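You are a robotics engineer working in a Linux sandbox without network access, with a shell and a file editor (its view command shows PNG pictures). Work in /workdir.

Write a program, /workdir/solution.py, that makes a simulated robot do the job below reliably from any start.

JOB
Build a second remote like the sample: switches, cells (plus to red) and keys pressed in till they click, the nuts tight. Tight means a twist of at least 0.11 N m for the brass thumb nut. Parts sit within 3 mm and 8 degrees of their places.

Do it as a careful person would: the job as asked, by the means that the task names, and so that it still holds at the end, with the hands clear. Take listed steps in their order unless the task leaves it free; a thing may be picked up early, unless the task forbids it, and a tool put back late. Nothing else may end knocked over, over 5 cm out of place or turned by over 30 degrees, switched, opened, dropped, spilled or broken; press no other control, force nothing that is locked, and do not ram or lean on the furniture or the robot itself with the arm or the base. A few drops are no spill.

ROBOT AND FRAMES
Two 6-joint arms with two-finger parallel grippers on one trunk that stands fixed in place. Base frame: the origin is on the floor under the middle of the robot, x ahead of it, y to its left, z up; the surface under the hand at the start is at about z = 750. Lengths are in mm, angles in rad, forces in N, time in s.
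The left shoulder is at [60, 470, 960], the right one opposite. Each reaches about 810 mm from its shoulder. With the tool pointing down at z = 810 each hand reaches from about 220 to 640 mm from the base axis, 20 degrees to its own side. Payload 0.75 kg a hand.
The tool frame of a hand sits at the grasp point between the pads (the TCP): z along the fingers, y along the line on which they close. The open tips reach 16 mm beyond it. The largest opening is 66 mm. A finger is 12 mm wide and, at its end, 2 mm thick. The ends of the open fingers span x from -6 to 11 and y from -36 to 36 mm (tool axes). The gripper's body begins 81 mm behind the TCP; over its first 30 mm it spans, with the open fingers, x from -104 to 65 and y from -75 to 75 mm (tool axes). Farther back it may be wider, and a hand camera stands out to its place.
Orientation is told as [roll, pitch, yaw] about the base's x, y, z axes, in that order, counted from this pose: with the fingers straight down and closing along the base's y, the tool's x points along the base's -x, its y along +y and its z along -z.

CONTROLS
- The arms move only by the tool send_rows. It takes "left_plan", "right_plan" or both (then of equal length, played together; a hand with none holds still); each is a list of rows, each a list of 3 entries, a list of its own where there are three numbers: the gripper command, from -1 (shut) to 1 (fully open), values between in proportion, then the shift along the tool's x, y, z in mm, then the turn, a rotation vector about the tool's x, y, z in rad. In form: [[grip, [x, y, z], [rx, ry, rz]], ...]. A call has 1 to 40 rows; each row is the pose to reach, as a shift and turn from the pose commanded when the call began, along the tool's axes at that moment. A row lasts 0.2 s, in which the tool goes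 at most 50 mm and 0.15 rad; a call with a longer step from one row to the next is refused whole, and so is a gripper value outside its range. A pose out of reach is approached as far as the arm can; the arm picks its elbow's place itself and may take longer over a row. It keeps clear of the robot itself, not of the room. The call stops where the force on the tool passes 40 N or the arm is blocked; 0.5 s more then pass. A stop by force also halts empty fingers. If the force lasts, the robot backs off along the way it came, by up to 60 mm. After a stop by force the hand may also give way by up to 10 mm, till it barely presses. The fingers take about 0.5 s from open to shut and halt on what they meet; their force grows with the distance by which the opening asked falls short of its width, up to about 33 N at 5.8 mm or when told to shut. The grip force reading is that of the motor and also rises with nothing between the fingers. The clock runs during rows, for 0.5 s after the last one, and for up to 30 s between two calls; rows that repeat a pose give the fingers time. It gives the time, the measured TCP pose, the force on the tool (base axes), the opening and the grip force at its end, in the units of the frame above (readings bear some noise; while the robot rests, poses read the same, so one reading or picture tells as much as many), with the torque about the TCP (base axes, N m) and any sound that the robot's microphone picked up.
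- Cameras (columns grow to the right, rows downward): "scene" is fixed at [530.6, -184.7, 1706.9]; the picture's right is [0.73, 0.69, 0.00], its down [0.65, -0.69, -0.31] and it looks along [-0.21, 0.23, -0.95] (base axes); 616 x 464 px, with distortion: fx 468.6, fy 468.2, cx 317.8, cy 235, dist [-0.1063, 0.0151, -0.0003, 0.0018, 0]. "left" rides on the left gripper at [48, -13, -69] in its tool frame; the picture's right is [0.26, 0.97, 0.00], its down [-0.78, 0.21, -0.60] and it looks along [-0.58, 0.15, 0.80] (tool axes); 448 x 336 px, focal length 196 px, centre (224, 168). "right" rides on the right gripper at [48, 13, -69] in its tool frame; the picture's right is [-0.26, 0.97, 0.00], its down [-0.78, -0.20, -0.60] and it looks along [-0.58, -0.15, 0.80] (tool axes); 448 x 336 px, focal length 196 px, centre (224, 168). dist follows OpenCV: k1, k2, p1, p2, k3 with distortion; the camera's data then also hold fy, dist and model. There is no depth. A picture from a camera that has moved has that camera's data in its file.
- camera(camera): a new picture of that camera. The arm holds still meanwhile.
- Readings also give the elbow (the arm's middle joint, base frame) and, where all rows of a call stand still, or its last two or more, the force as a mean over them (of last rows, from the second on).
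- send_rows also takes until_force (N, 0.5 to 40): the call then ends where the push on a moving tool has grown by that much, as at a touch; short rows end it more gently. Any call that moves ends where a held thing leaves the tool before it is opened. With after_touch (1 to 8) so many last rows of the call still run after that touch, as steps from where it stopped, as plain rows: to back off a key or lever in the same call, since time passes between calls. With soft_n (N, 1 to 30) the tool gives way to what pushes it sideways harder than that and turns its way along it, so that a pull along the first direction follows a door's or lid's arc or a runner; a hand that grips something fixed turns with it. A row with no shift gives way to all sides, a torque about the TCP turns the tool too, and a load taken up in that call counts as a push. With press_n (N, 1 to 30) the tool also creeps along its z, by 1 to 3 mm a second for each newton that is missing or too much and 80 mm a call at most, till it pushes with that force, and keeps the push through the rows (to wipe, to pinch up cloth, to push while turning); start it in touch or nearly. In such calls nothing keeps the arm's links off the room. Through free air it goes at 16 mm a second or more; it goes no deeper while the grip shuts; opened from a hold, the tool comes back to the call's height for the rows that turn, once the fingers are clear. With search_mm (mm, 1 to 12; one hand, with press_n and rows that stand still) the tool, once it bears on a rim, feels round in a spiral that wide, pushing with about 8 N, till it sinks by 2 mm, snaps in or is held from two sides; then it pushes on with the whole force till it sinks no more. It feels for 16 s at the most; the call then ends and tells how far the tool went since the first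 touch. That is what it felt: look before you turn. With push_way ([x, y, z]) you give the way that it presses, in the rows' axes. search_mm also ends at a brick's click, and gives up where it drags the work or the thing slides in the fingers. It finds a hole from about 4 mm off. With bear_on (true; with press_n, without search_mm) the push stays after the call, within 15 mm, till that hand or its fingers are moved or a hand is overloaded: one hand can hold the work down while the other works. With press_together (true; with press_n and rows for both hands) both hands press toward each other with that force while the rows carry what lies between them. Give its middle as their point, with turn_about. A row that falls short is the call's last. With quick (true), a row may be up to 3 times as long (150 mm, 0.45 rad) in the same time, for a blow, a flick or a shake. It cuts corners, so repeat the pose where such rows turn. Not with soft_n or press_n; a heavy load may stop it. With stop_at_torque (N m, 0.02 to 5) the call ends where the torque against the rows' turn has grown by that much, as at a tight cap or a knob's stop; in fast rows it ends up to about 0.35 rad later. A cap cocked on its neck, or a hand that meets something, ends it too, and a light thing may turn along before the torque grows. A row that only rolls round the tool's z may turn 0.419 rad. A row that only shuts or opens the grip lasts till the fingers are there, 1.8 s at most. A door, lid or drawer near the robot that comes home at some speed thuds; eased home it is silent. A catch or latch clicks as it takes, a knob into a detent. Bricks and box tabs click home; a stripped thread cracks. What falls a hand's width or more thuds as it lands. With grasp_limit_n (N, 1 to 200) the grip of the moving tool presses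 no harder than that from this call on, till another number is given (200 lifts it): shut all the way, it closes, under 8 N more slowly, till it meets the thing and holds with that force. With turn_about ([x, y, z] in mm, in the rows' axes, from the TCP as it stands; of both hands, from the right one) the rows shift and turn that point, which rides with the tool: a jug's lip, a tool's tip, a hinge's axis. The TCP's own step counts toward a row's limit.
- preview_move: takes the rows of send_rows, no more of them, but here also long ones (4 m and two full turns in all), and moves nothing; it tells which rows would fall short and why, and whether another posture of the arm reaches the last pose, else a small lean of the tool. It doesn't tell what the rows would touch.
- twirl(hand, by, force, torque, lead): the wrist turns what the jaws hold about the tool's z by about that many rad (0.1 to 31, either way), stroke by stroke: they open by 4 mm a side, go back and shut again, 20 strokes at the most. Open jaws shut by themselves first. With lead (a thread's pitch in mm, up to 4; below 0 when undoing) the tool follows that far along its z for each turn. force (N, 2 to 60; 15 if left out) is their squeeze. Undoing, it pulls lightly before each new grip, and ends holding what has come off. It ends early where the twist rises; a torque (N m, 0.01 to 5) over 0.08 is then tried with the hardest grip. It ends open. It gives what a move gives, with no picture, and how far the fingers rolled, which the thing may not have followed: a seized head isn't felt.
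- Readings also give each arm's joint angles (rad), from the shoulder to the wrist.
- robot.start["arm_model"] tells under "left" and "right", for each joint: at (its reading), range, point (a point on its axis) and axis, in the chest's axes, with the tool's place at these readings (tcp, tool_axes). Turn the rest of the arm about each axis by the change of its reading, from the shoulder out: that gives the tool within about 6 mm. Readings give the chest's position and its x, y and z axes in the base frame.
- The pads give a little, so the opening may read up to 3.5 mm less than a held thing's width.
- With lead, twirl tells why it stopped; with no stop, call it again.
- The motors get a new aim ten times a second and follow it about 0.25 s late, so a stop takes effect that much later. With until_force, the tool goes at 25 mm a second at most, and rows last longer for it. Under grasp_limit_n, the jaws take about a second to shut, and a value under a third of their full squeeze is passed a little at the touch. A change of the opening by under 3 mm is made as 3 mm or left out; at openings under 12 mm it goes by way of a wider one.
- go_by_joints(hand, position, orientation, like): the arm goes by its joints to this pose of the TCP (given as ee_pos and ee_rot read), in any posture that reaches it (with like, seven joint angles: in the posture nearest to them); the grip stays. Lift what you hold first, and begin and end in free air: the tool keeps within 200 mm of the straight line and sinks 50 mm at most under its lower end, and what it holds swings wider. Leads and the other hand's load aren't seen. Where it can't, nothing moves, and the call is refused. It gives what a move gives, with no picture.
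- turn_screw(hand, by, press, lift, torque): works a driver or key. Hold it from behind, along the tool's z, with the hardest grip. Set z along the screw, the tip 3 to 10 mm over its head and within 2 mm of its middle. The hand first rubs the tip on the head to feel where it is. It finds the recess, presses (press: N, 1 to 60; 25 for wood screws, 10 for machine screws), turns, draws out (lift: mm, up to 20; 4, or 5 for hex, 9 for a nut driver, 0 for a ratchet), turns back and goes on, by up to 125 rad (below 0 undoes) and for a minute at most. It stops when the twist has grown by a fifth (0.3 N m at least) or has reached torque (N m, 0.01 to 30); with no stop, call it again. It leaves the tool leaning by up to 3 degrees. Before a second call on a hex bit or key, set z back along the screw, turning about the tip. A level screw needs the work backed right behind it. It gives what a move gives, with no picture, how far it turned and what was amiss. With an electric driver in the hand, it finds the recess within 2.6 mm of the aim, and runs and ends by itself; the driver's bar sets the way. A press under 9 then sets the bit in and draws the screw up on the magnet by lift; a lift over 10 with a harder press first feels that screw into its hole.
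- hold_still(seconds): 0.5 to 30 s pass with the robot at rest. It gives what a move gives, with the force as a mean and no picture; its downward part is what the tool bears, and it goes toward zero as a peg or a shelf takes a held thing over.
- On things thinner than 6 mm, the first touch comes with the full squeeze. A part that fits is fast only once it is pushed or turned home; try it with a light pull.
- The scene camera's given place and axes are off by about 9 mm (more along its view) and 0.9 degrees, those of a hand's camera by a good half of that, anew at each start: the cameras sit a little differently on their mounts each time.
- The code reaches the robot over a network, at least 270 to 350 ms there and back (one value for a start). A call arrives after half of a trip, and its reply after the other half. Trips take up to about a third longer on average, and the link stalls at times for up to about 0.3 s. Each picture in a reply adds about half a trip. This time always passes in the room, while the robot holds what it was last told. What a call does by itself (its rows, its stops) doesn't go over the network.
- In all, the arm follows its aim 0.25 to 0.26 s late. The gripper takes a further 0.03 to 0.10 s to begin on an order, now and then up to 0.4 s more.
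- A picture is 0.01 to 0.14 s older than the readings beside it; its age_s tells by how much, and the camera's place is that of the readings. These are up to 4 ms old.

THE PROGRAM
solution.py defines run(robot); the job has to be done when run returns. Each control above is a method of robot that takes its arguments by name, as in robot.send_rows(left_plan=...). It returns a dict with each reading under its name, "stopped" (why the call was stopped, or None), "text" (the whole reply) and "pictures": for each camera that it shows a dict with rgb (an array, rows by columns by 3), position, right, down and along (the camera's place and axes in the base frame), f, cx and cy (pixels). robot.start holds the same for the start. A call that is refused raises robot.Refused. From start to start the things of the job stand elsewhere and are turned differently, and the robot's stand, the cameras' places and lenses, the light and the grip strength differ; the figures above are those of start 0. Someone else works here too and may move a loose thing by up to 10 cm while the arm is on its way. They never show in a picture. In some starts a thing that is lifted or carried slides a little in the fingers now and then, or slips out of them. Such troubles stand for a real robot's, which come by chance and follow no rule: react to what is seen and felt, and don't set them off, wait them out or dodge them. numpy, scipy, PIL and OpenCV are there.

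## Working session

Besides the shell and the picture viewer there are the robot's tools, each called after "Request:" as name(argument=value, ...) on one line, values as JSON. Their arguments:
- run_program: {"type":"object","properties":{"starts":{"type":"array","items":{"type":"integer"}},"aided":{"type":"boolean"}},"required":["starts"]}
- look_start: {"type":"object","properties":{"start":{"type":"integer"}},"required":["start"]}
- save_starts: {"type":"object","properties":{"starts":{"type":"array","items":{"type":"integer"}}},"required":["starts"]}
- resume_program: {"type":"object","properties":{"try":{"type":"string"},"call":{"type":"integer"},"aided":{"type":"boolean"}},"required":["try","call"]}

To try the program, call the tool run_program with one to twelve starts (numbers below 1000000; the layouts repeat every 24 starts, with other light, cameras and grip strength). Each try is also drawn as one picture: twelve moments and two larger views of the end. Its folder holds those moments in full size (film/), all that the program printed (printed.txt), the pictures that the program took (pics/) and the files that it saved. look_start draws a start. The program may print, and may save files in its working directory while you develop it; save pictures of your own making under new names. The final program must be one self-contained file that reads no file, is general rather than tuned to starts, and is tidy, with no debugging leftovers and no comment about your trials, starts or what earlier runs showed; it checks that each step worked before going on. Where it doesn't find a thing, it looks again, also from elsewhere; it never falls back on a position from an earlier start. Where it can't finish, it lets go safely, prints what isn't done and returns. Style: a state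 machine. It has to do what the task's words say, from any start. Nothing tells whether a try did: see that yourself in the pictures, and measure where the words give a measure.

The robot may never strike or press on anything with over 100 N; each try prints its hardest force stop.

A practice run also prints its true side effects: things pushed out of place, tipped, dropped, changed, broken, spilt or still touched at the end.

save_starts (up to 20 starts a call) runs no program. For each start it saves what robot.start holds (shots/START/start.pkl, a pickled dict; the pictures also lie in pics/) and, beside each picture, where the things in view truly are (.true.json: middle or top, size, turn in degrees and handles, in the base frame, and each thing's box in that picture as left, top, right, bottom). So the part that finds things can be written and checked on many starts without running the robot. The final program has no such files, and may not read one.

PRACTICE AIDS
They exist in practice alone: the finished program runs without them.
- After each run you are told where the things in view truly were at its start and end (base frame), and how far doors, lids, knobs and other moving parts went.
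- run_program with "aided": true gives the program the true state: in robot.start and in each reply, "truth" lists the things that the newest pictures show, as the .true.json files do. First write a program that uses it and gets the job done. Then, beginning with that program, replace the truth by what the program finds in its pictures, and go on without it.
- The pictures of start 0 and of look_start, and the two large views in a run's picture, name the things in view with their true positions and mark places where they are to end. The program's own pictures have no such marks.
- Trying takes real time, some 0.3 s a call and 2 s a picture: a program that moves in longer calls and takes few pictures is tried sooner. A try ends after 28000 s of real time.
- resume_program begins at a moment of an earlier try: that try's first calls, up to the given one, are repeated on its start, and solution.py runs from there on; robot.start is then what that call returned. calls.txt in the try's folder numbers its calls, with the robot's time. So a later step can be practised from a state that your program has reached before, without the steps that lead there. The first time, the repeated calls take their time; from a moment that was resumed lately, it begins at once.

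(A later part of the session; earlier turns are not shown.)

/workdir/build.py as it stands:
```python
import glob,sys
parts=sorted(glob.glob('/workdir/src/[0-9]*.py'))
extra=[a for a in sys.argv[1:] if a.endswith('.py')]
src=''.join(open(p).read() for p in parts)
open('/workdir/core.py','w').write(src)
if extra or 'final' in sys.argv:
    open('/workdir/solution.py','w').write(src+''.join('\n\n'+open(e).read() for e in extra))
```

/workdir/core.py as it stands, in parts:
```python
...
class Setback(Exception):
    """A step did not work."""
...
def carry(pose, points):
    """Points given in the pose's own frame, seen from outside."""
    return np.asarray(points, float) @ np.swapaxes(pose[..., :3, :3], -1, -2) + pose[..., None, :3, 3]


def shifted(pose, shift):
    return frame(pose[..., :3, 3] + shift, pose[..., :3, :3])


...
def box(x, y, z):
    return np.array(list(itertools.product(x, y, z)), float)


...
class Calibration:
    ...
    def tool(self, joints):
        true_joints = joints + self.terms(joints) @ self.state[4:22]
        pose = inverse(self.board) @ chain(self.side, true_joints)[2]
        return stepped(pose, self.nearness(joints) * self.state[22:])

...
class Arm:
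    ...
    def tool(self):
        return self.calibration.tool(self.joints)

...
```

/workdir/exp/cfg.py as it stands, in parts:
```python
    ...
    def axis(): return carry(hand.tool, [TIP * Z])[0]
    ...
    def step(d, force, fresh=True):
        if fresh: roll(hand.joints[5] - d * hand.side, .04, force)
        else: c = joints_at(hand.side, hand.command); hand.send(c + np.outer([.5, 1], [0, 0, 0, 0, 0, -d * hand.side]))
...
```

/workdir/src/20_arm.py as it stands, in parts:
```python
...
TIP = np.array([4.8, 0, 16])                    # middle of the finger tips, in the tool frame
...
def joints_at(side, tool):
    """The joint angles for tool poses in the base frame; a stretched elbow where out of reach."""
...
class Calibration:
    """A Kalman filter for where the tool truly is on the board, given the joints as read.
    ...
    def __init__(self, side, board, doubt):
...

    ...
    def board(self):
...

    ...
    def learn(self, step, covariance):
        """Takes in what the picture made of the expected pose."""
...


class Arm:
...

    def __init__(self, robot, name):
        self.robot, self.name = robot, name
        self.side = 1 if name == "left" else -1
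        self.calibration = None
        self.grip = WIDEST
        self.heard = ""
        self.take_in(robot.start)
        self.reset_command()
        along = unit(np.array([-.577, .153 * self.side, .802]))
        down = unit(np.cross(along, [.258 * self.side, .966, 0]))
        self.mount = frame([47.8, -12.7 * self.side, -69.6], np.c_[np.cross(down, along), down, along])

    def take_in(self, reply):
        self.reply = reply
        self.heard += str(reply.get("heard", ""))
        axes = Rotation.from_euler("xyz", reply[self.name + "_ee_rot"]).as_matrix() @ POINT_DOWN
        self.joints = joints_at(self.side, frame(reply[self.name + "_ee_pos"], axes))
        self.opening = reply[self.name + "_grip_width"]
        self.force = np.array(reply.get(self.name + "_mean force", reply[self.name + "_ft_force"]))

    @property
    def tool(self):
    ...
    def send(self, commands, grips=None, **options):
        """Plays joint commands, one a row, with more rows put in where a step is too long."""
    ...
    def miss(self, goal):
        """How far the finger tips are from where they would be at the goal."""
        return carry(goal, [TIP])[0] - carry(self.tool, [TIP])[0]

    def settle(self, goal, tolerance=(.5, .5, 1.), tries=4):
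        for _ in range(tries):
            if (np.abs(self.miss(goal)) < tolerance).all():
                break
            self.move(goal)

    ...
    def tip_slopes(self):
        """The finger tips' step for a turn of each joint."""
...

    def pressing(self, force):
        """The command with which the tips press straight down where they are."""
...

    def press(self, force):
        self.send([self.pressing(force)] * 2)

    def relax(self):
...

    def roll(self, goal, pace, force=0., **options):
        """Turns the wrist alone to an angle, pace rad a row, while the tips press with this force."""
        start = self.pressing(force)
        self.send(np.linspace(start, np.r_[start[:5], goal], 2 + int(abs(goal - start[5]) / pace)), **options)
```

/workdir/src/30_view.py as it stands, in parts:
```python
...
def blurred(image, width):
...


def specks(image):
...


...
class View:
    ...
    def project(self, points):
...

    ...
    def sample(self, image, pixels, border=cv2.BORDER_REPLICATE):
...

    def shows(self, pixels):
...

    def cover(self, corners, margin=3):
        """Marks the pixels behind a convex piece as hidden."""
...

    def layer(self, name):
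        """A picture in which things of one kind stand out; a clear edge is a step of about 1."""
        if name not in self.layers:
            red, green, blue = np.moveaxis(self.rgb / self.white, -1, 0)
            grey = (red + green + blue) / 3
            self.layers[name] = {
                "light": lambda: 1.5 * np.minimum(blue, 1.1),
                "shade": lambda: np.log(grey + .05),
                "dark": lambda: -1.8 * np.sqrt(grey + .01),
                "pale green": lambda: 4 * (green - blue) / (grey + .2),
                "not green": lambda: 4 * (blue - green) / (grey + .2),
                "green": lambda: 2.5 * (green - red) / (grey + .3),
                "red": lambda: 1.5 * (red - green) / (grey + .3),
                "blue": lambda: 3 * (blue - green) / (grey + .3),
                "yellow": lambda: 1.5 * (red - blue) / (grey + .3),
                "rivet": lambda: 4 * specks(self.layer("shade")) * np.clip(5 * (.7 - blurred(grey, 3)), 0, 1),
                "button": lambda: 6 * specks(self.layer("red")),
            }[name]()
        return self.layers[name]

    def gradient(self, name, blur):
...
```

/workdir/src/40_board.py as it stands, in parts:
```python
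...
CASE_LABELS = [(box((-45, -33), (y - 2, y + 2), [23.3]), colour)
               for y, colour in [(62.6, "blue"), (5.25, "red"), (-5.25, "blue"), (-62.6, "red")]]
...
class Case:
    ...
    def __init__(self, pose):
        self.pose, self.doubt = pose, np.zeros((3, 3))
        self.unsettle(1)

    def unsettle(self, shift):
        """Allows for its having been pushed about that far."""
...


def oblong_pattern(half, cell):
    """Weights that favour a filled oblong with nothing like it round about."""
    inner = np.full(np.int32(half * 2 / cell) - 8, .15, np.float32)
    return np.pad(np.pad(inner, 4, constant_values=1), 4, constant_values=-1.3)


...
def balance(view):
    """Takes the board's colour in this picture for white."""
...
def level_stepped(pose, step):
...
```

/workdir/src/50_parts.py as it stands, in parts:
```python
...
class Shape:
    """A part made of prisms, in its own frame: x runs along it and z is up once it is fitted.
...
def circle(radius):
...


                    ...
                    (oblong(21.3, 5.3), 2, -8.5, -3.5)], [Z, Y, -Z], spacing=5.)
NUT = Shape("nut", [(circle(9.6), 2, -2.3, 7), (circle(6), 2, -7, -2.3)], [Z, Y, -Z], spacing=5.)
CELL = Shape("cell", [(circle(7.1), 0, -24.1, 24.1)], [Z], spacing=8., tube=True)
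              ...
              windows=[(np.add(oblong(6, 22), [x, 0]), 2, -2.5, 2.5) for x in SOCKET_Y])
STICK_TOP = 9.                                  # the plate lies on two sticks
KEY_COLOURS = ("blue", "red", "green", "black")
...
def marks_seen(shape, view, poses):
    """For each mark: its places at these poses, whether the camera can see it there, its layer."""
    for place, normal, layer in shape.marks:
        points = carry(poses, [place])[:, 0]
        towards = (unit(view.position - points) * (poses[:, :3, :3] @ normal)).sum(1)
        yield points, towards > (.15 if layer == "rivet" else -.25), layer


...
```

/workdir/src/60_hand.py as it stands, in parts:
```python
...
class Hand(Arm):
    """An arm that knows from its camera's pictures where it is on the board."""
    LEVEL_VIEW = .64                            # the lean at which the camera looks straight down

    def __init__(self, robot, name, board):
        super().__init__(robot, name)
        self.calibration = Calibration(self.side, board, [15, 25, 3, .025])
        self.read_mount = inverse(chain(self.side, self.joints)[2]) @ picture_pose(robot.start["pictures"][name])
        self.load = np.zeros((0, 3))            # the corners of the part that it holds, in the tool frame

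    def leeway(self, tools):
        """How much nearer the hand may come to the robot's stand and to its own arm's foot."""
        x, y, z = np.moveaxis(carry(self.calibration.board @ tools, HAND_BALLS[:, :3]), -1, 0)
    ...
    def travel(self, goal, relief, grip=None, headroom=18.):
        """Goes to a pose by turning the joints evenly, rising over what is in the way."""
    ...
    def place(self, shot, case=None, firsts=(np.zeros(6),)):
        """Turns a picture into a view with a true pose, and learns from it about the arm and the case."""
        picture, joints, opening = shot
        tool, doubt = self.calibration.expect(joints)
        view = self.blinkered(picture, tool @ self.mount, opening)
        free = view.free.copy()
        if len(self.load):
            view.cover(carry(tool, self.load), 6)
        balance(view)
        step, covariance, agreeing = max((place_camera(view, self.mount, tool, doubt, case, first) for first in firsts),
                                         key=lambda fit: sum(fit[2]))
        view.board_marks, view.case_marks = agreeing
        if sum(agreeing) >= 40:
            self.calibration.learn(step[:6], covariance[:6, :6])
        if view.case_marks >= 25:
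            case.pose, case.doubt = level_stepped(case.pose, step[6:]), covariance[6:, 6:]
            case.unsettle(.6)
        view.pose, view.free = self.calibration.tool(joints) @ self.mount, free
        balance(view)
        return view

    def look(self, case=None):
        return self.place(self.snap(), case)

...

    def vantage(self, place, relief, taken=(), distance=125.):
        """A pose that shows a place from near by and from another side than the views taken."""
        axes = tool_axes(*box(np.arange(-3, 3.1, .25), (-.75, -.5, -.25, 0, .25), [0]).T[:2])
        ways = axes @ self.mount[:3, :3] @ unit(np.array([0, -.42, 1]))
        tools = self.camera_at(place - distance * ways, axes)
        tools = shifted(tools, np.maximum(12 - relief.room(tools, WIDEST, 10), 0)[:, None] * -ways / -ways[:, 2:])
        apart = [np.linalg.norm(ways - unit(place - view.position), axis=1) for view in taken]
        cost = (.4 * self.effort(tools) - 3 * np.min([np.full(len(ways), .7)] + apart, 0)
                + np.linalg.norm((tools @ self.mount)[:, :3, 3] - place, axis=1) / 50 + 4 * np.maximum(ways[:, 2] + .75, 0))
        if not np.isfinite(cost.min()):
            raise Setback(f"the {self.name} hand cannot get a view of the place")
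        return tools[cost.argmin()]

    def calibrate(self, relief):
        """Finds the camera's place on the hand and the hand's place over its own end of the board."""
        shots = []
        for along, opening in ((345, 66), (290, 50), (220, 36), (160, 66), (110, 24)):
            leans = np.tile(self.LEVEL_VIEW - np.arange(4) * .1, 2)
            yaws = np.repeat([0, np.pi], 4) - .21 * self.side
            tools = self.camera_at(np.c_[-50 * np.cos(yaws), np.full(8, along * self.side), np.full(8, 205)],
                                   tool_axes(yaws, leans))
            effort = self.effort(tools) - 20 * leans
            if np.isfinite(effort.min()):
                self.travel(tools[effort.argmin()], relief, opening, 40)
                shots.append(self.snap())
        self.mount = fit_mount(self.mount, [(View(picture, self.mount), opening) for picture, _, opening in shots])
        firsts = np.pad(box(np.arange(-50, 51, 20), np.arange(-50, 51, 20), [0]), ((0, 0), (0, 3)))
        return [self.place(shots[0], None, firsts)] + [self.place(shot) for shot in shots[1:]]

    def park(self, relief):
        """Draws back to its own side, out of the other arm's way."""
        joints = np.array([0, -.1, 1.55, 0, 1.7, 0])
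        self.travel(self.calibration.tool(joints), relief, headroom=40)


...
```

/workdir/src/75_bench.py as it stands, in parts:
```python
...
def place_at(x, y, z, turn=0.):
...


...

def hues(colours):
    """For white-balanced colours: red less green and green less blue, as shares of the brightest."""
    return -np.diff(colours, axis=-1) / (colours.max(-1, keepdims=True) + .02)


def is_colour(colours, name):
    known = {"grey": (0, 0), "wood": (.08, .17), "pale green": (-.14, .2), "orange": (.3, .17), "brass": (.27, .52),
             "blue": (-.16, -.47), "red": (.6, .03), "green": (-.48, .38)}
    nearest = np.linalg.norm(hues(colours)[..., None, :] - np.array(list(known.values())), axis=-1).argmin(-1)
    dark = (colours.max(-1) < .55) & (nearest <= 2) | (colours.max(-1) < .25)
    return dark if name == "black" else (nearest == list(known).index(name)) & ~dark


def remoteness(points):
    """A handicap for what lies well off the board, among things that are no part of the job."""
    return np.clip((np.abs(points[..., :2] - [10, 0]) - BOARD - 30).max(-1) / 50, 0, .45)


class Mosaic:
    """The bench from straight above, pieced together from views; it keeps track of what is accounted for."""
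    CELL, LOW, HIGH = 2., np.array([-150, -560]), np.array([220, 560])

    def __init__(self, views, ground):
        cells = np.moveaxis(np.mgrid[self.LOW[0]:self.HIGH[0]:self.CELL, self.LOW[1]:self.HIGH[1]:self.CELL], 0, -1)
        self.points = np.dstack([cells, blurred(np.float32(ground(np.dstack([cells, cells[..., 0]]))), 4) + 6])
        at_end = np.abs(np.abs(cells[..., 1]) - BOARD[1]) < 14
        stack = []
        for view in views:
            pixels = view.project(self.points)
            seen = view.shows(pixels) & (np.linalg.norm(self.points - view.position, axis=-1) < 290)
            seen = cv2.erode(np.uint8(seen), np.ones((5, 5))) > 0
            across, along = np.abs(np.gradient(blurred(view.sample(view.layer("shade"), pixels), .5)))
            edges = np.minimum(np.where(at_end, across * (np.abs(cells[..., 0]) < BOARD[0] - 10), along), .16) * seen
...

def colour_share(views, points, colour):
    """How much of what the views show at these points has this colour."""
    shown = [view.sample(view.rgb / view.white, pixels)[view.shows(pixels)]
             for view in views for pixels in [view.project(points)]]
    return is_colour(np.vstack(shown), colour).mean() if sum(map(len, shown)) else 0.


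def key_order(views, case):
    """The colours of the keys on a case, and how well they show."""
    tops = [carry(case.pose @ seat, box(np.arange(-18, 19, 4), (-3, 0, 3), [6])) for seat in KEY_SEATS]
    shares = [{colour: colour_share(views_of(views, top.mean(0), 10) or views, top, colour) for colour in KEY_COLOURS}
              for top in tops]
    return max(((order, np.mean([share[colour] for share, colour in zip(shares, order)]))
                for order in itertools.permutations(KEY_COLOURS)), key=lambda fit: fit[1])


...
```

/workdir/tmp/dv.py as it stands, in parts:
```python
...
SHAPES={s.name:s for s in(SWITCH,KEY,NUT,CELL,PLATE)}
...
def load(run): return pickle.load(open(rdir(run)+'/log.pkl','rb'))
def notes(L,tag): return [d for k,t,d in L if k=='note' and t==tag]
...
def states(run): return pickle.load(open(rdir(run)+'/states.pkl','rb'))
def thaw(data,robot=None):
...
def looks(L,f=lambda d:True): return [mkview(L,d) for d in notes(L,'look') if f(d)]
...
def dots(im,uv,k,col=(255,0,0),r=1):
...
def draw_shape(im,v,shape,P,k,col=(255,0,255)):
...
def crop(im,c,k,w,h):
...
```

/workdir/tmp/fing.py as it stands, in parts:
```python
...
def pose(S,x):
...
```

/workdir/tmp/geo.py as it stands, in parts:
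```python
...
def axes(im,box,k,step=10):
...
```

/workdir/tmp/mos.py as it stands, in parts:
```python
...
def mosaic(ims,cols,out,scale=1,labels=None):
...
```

```bash
cd /workdir && python3 - <<'E'
s=open('src/50_parts.py').read()
s=s.replace('''NUT = Shape("nut", [(circle(9.6), 2, -2.3, 7), (circle(6), 2, -7, -2.3)], [Z, Y, -Z], spacing=5.)''','''NUT = Shape("nut", [(circle(9.6), 2, -2.3, 7), (circle(6), 2, -7, -2.3)], [Z, Y, -Z], spacing=5.,
            marks=[(7 * up, up, "bore") for up in (Z, -Z)])''')
s=s.replace('''towards > (.15 if layer == "rivet" else -.25), layer''','''towards > MARK_SLANTS[layer], layer''')
s=s.replace('''STICK_TOP = 9. ''','''MARK_SLANTS = {"rivet": .15, "button": -.25, "bore": .4}     # the cosine of the widest angle at which they show
STICK_TOP = 8.5''')
open('src/50_parts.py','w').write(s)
s=open('src/30_view.py').read()
s=s.replace('''                "button": lambda: 6 * specks(self.layer("red")),
''','''                "button": lambda: 6 * specks(self.layer("red")),
                "bore": lambda: (5 * np.abs(blurred(self.layer("shade"), 2) - blurred(self.layer("shade"), 4))
                                 * np.clip(4 * cv2.erode(blurred(self.layer("yellow"), 2), np.ones((9, 9))) - 1, 0, 1)),
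''')
open('src/30_view.py','w').write(s)
E
python3 build.py; cat >> tmp/n2.py <<'E'
ims2=[]
for v in looks(L,lambda d:d['tag'] in('align','put_down','take','inspect') and d['part'][0]=='nut')[:12]:
    P=v.tool@v.d['held'] if v.d['held'] is not None else v.d['part'][2]
    im=cv2.resize(np.uint8(np.clip(v.layer('bore')*250,0,255)),None,fx=4,fy=4);im=np.dstack([im]*3);draw_shape(im,v,NUT,P,4);dots(im,v.project(carry(P,[7*Z])),4);ims2.append(crop(im,v.project(P[:3,3]),4,300,300))
mosaic(ims+ims2,6,'tmp/a.png')
E
python3 tmp/n2.py
```

```text
126 [-0.15  0.03 -0.05  0.    0.    0.  ] [0.57 0.58 0.52 0.51 0.52 0.57 0.67 0.63]
146 [-0.06 -0.    0.06  0.    0.   -0.  ] [0.81 0.81 0.54 0.6  0.69 0.79 0.81 0.68]
148 [-0.22 -0.01 -0.03 -0.    0.    0.  ] [0.79 0.8  0.45 0.62 0.73 0.79 0.8  0.62]
152 [ 0.04  0.06  0.06  0.    0.   -0.  ] [0.81 0.82 0.54 0.66 0.78 0.81 0.88 0.69]
169 [-0.12  0.    0.02  0.    0.    0.  ] [0.78 0.79 0.59 0.67 0.76 0.79 0.85 0.69]
171 [-0.14 -0.03  0.04 -0.    0.   -0.  ] [0.82 0.83 0.57 0.72 0.81 0.81 0.86 0.68]
```

View /workdir/tmp/a.png

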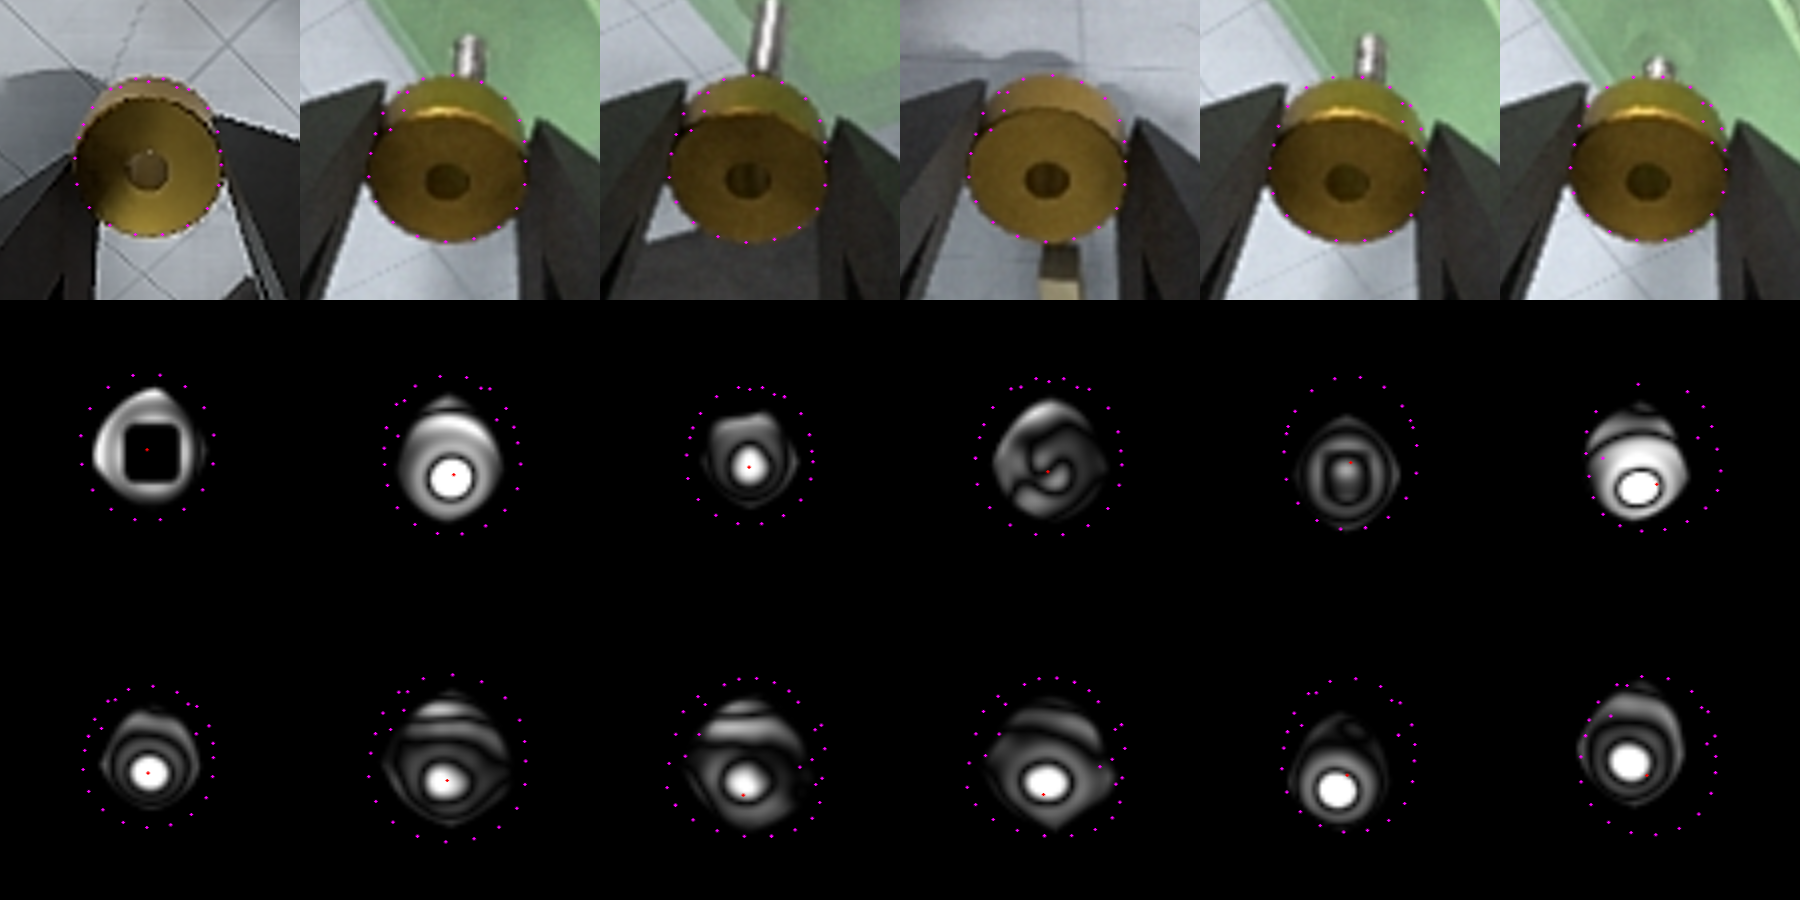

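```bash
cd /workdir && cp -r src tmp/src_1330 && python3 - <<'E'
def sub(f,*pairs):
    s=open(f).read()
    for a,b in pairs:
        assert s.count(a)==1,(f,a,s.count(a));s=s.replace(a,b)
    open(f,'w').write(s)
sub('src/30_view.py',('''(5 * np.abs(blurred(self.layer("shade"), 2) - blurred(self.layer("shade"), 4))
                                 * np.clip(4 * cv2.erode(blurred(self.layer("yellow"), 2), np.ones((9, 9))) - 1, 0, 1)),''','''(5 * (blurred(self.layer("shade"), 4) - blurred(self.layer("shade"), 2))
                                 * np.clip(6 * blurred(self.layer("yellow"), 4) - 2.5, 0, 1)),'''))
sub('src/20_arm.py',
('''        self.force = np.array(reply.get(self.name + "_mean force", reply[self.name + "_ft_force"]))
''','''        self.force = np.array(reply.get(self.name + "_mean force", reply[self.name + "_ft_force"]))
        self.twist = -axes[:, 2] @ reply[self.name + "_ft_torque"]      # N m against a turn about the tool's z
'''),
('''        self.heard = ""
        self.take_in''','''        self.heard = ""
        self.load = np.zeros((0, 3))            # the corners of the part that it holds, in the tool frame
        self.take_in'''),
('''        """How far the finger tips are from where they would be at the goal."""
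        return carry(goal, [TIP])[0] - carry(self.tool, [TIP])[0]
''','''        """How far the load, or else the finger tips, are along each axis from where they would be at the goal."""
        points = self.load if len(self.load) else [TIP]
        return np.abs(carry(goal, points) - carry(self.tool, points)).max(0)
'''),
('if (np.abs(self.miss(goal)) < tolerance).all():','if (self.miss(goal) < tolerance).all():'),
('''    def press(self, force):
        self.send([self.pressing(force)] * 2)
''','''    def press(self, force, aside=(0, 0)):
        self.send([self.pressing(force) + np.linalg.solve(self.tip_slopes(), np.r_[aside, 0, 0, 0, 0])] * 2)
'''),
(open('src/20_arm.py').read().split('    def roll(')[1],'''self, turn, pace):
        """Turns the wrist alone, clockwise as seen from behind, pace rad a row at the most."""
        turns = np.linspace(0, turn, 2 + int(abs(turn) / pace))[1:]
        self.send(joints_at(self.side, self.command) - np.outer(turns, self.side * np.eye(6)[5]))
'''))
sub('src/60_hand.py',
('''    def __init__(self, robot, name, board):
        super().__init__(robot, name)
        self.calibration = Calibration(self.side, board, [15, 25, 3, .025])
''','''    def __init__(self, robot, name):
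        super().__init__(robot, name)
'''),
('''        self.load = np.zeros((0, 3))            # the corners of the part that it holds, in the tool frame
''',''),
('''        view.board_marks, view.case_marks = agreeing
        if sum(agreeing) >= 40:
            self.calibration.learn(step[:6], covariance[:6, :6])
        if view.case_marks >= 25:
            case.pose, case.doubt = level_stepped(case.pose, step[6:]), covariance[6:, 6:]
            case.unsettle(.6)
        view.pose, view.free = self.calibration.tool(joints) @ self.mount, free
        balance(view)
''','''        view.board_marks, view.case_marks = agreeing
        if case and label_share([view], level_stepped(case.pose, step[6:]), 200) < .15:
            case.lost = True
            return self.place(shot)
        if sum(agreeing) >= 40:
            self.calibration.learn(step[:6], covariance[:6, :6])
        if view.case_marks >= 25:
            case.pose, case.doubt = level_stepped(case.pose, step[6:]), covariance[6:, 6:]
            case.unsettle(.6)
        view.pose, view.free = self.calibration.tool(joints) @ self.mount, free
        balance(view)
'''),
('''    def vantage(self, place, relief, taken=(), distance=125.):
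        """A pose that shows a place from near by and from another side than the views taken."""
''','''    def vantage(self, place, relief, taken=(), distance=125., axis=np.zeros(3)):
        """A pose that shows a place from near by, from another side than the views taken and along an axis."""
'''),
('''                + np.linalg.norm((tools @ self.mount)[:, :3, 3] - place, axis=1) / 50 + 4 * np.maximum(ways[:, 2] + .75, 0))
''','''                + np.linalg.norm((tools @ self.mount)[:, :3, 3] - place, axis=1) / 50
                + 4 * np.maximum(ways[:, 2] + .75, 0) - 5 * np.minimum(np.abs(ways @ axis), .7))
'''),
('''    def calibrate(self, relief):
        """Finds the camera's place on the hand and the hand's place over its own end of the board."""
        shots = []
''','''    def calibrate(self, board, relief):
        """Finds the camera's place on the hand and the hand's place over its own end of the board."""
        self.calibration = Calibration(self.side, board, [15, 25, 3, .025])
        shots = []
'''),
('''        return [self.place(shots[0], None, firsts)] + [self.place(shot) for shot in shots[1:]]
''','''        views = [self.place(shots[0], None, firsts)] + [self.place(shot) for shot in shots[1:]]
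        if np.median([view.board_marks for view in views]) < 80:
            raise Setback(f"the {self.name} camera does not show the board's grid")
'''),
('''        joints = np.array([0, -.1, 1.55, 0, 1.7, 0])
        self.travel(self.calibration.tool(joints), relief, headroom=40)
''','''        self.travel(self.calibration.tool(self.PARKED), relief, headroom=40)
'''),
('''looks straight down
''','''looks straight down
    PARKED = np.array([0, -.1, 1.55, 0, 1.7, 0])
'''))
sub('src/40_board.py',
('''        self.pose, self.doubt = pose, np.zeros((3, 3))
''','''        self.pose, self.doubt = pose, np.zeros((3, 3))
        self.lost = False                       # whether a picture has shown that it stands there no more
'''),
('''def oblong_pattern(''','''def hues(colours):
    """For white-balanced colours: red less green and green less blue, as shares of the brightest."""
    return -np.diff(colours, axis=-1) / (colours.max(-1, keepdims=True) + .02)


def is_colour(colours, name):
    known = {"grey": (0, 0), "wood": (.08, .17), "pale green": (-.14, .2), "orange": (.3, .17), "brass": (.27, .52),
             "blue": (-.16, -.47), "red": (.6, .03), "green": (-.48, .38)}
    nearest = np.linalg.norm(hues(colours)[..., None, :] - np.array(list(known.values())), axis=-1).argmin(-1)
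    dark = (colours.max(-1) < .55) & (nearest <= 2) | (colours.max(-1) < .25)
    return dark if name == "black" else (nearest == list(known).index(name)) & ~dark


def colour_share(views, points, colour):
    """How much of what the views show at these points has this colour."""
    shown = [view.sample(view.rgb / view.white, pixels)[view.shows(pixels)]
             for view in views for pixels in [view.project(points)]]
    return is_colour(np.vstack(shown), colour).mean() if sum(map(len, shown)) else 0.


def label_share(views, case, farthest=330):
    """How much of a case's labels the views show in their colours; not a number if they cannot tell."""
    shown = []
    for view, (label, colour) in itertools.product(views, CASE_LABELS):
        points = carry(case, label.mean(0) + box((-4, 4), (-1, 0, 1), [0]))
        way, pixels = view.position - points[0], view.project(points)
        if np.linalg.norm(way) < min(farthest, 1.8 * way[2]):
            shown += list(view.sample(view.layer(colour), pixels)[view.shows(pixels)] > .3)
    return np.mean(shown) if len(shown) >= 12 else np.nan


def oblong_pattern('''))
s=open('src/75_bench.py').read()
s=s[:s.index('def hues(')]+s[s.index('def remoteness('):]
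s=s[:s.index('def colour_share(')]+s[s.index('def key_order('):]
open('src/75_bench.py','w').write(s)
E
python3 build.py; cat > tmp/k2.py <<'E'
from dv import *
R=[]
for run in ('015_start48','015_start49','015_start51','015_start68','016_start27','016_start48','016_start24','016_start49','016_start68'):
    L=load(run)
    for v in looks(L,lambda d:d['case'] is not None):
        d=v.d
        if d['held'] is not None: v.cover(carry(v.tool@d['held'],SHAPES[d['part'][0]].corners),6)
        a=[label_share([v],shifted(d['case'],s),200) for s in([0,0,0],[0,15,0],[20,0,0],[30,40,0],[0,68,0])];R.append(a)
        if a[0]<.5: print(run,d['n'],d['tag'],a[0])
R=np.array(R);print(np.isnan(R).mean(0));print(np.nanpercentile(R,[0,5,50,95,100],axis=0))
for run in ('015_start48','015_start49','015_start51','015_start68','016_start27','016_start48','016_start24','016_start49','016_start68'):
    L=load(run);V=looks(L,lambda d:d['tag']=='survey' and d['n']<90);j=thaw([s for s in states(run) if s[1]=='choose'][0][2])
    print(run,[round(label_share(V,c.pose@place_at(0,0,0,t)),2) for c in(j.bench.case,j.bench.sample) for t in(0,np.pi)],[d['marks'][0] for d in notes(L,'look') if d['tag']=='set_up'])
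E
python3 tmp/k2.py
```

```text
016_start68 181 screw_on 0.0
016_start68 183 screw_on 0.0
016_start68 185 screw_on 0.0
[0.79 0.77 0.75 0.68 0.81]
[[0.   0.   0.   0.   0.  ]
 [0.1  0.   0.   0.   0.33]
 [1.   0.   0.   0.   0.48]
 [1.   0.3  0.   0.   0.67]
 [1.   0.5  0.   0.   0.92]]
015_start48 [np.float64(0.95), np.float64(0.0), np.float64(0.97), np.float64(0.0)] [np.int64(107), np.int64(175), np.int64(261), np.int64(363), np.int64(303), np.int64(92), np.int64(218), np.int64(235), np.int64(358), np.int64(283)]
015_start49 [np.float64(0.93), np.float64(0.0), np.float64(0.94), np.float64(0.0)] [np.int64(152), np.int64(176), np.int64(227), np.int64(372), np.int64(219), np.int64(102), np.int64(248), np.int64(255), np.int64(386), np.int64(311)]
015_start51 [np.float64(0.93), np.float64(0.0), np.float64(0.96), np.float64(0.0)] [np.int64(174), np.int64(185), np.int64(261), np.int64(361), np.int64(204), np.int64(354), np.int64(325), np.int64(268)]
015_start68 [np.float64(0.9), np.float64(0.0), np.float64(1.0), np.float64(0.0)] [np.int64(190), np.int64(223), np.int64(256), np.int64(378), np.int64(335), np.int64(309), np.int64(317), np.int64(204)]
016_start27 [np.float64(1.0), np.float64(0.0), np.float64(0.98), np.float64(0.0)] [np.int64(171), np.int64(164), np.int64(247), np.int64(360), np.int64(223), np.int64(371), np.int64(358)]
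016_start48 [np.float64(0.96), np.float64(0.0), np.float64(0.98), np.float64(0.0)] [np.int64(111), np.int64(179), np.int64(254), np.int64(363), np.int64(302), np.int64(92), np.int64(227), np.int64(230), np.int64(353), np.int64(283)]
016_start24 [np.float64(0.99), np.float64(0.0), np.float64(0.98), np.float64(0.0)] [np.int64(163), np.int64(205), np.int64(243), np.int64(383), np.int64(324), np.int64(274), np.int64(284), np.int64(325), np.int64(317), np.int64(216)]
016_start49 [np.float64(0.89), np.float64(0.0), np.float64(0.93), np.float64(0.0)] [np.int64(154), np.int64(166), np.int64(239), np.int64(380), np.int64(225), np.int64(103), np.int64(247), np.int64(250), np.int64(385), np.int64(310)]
016_start68 [np.float64(0.92), np.float64(0.0), np.float64(1.0), np.float64(0.0)] [np.int64(199), np.int64(222), np.int64(258), np.int64(370), np.int64(340), np.int64(314), np.int64(308), np.int64(201)]
```

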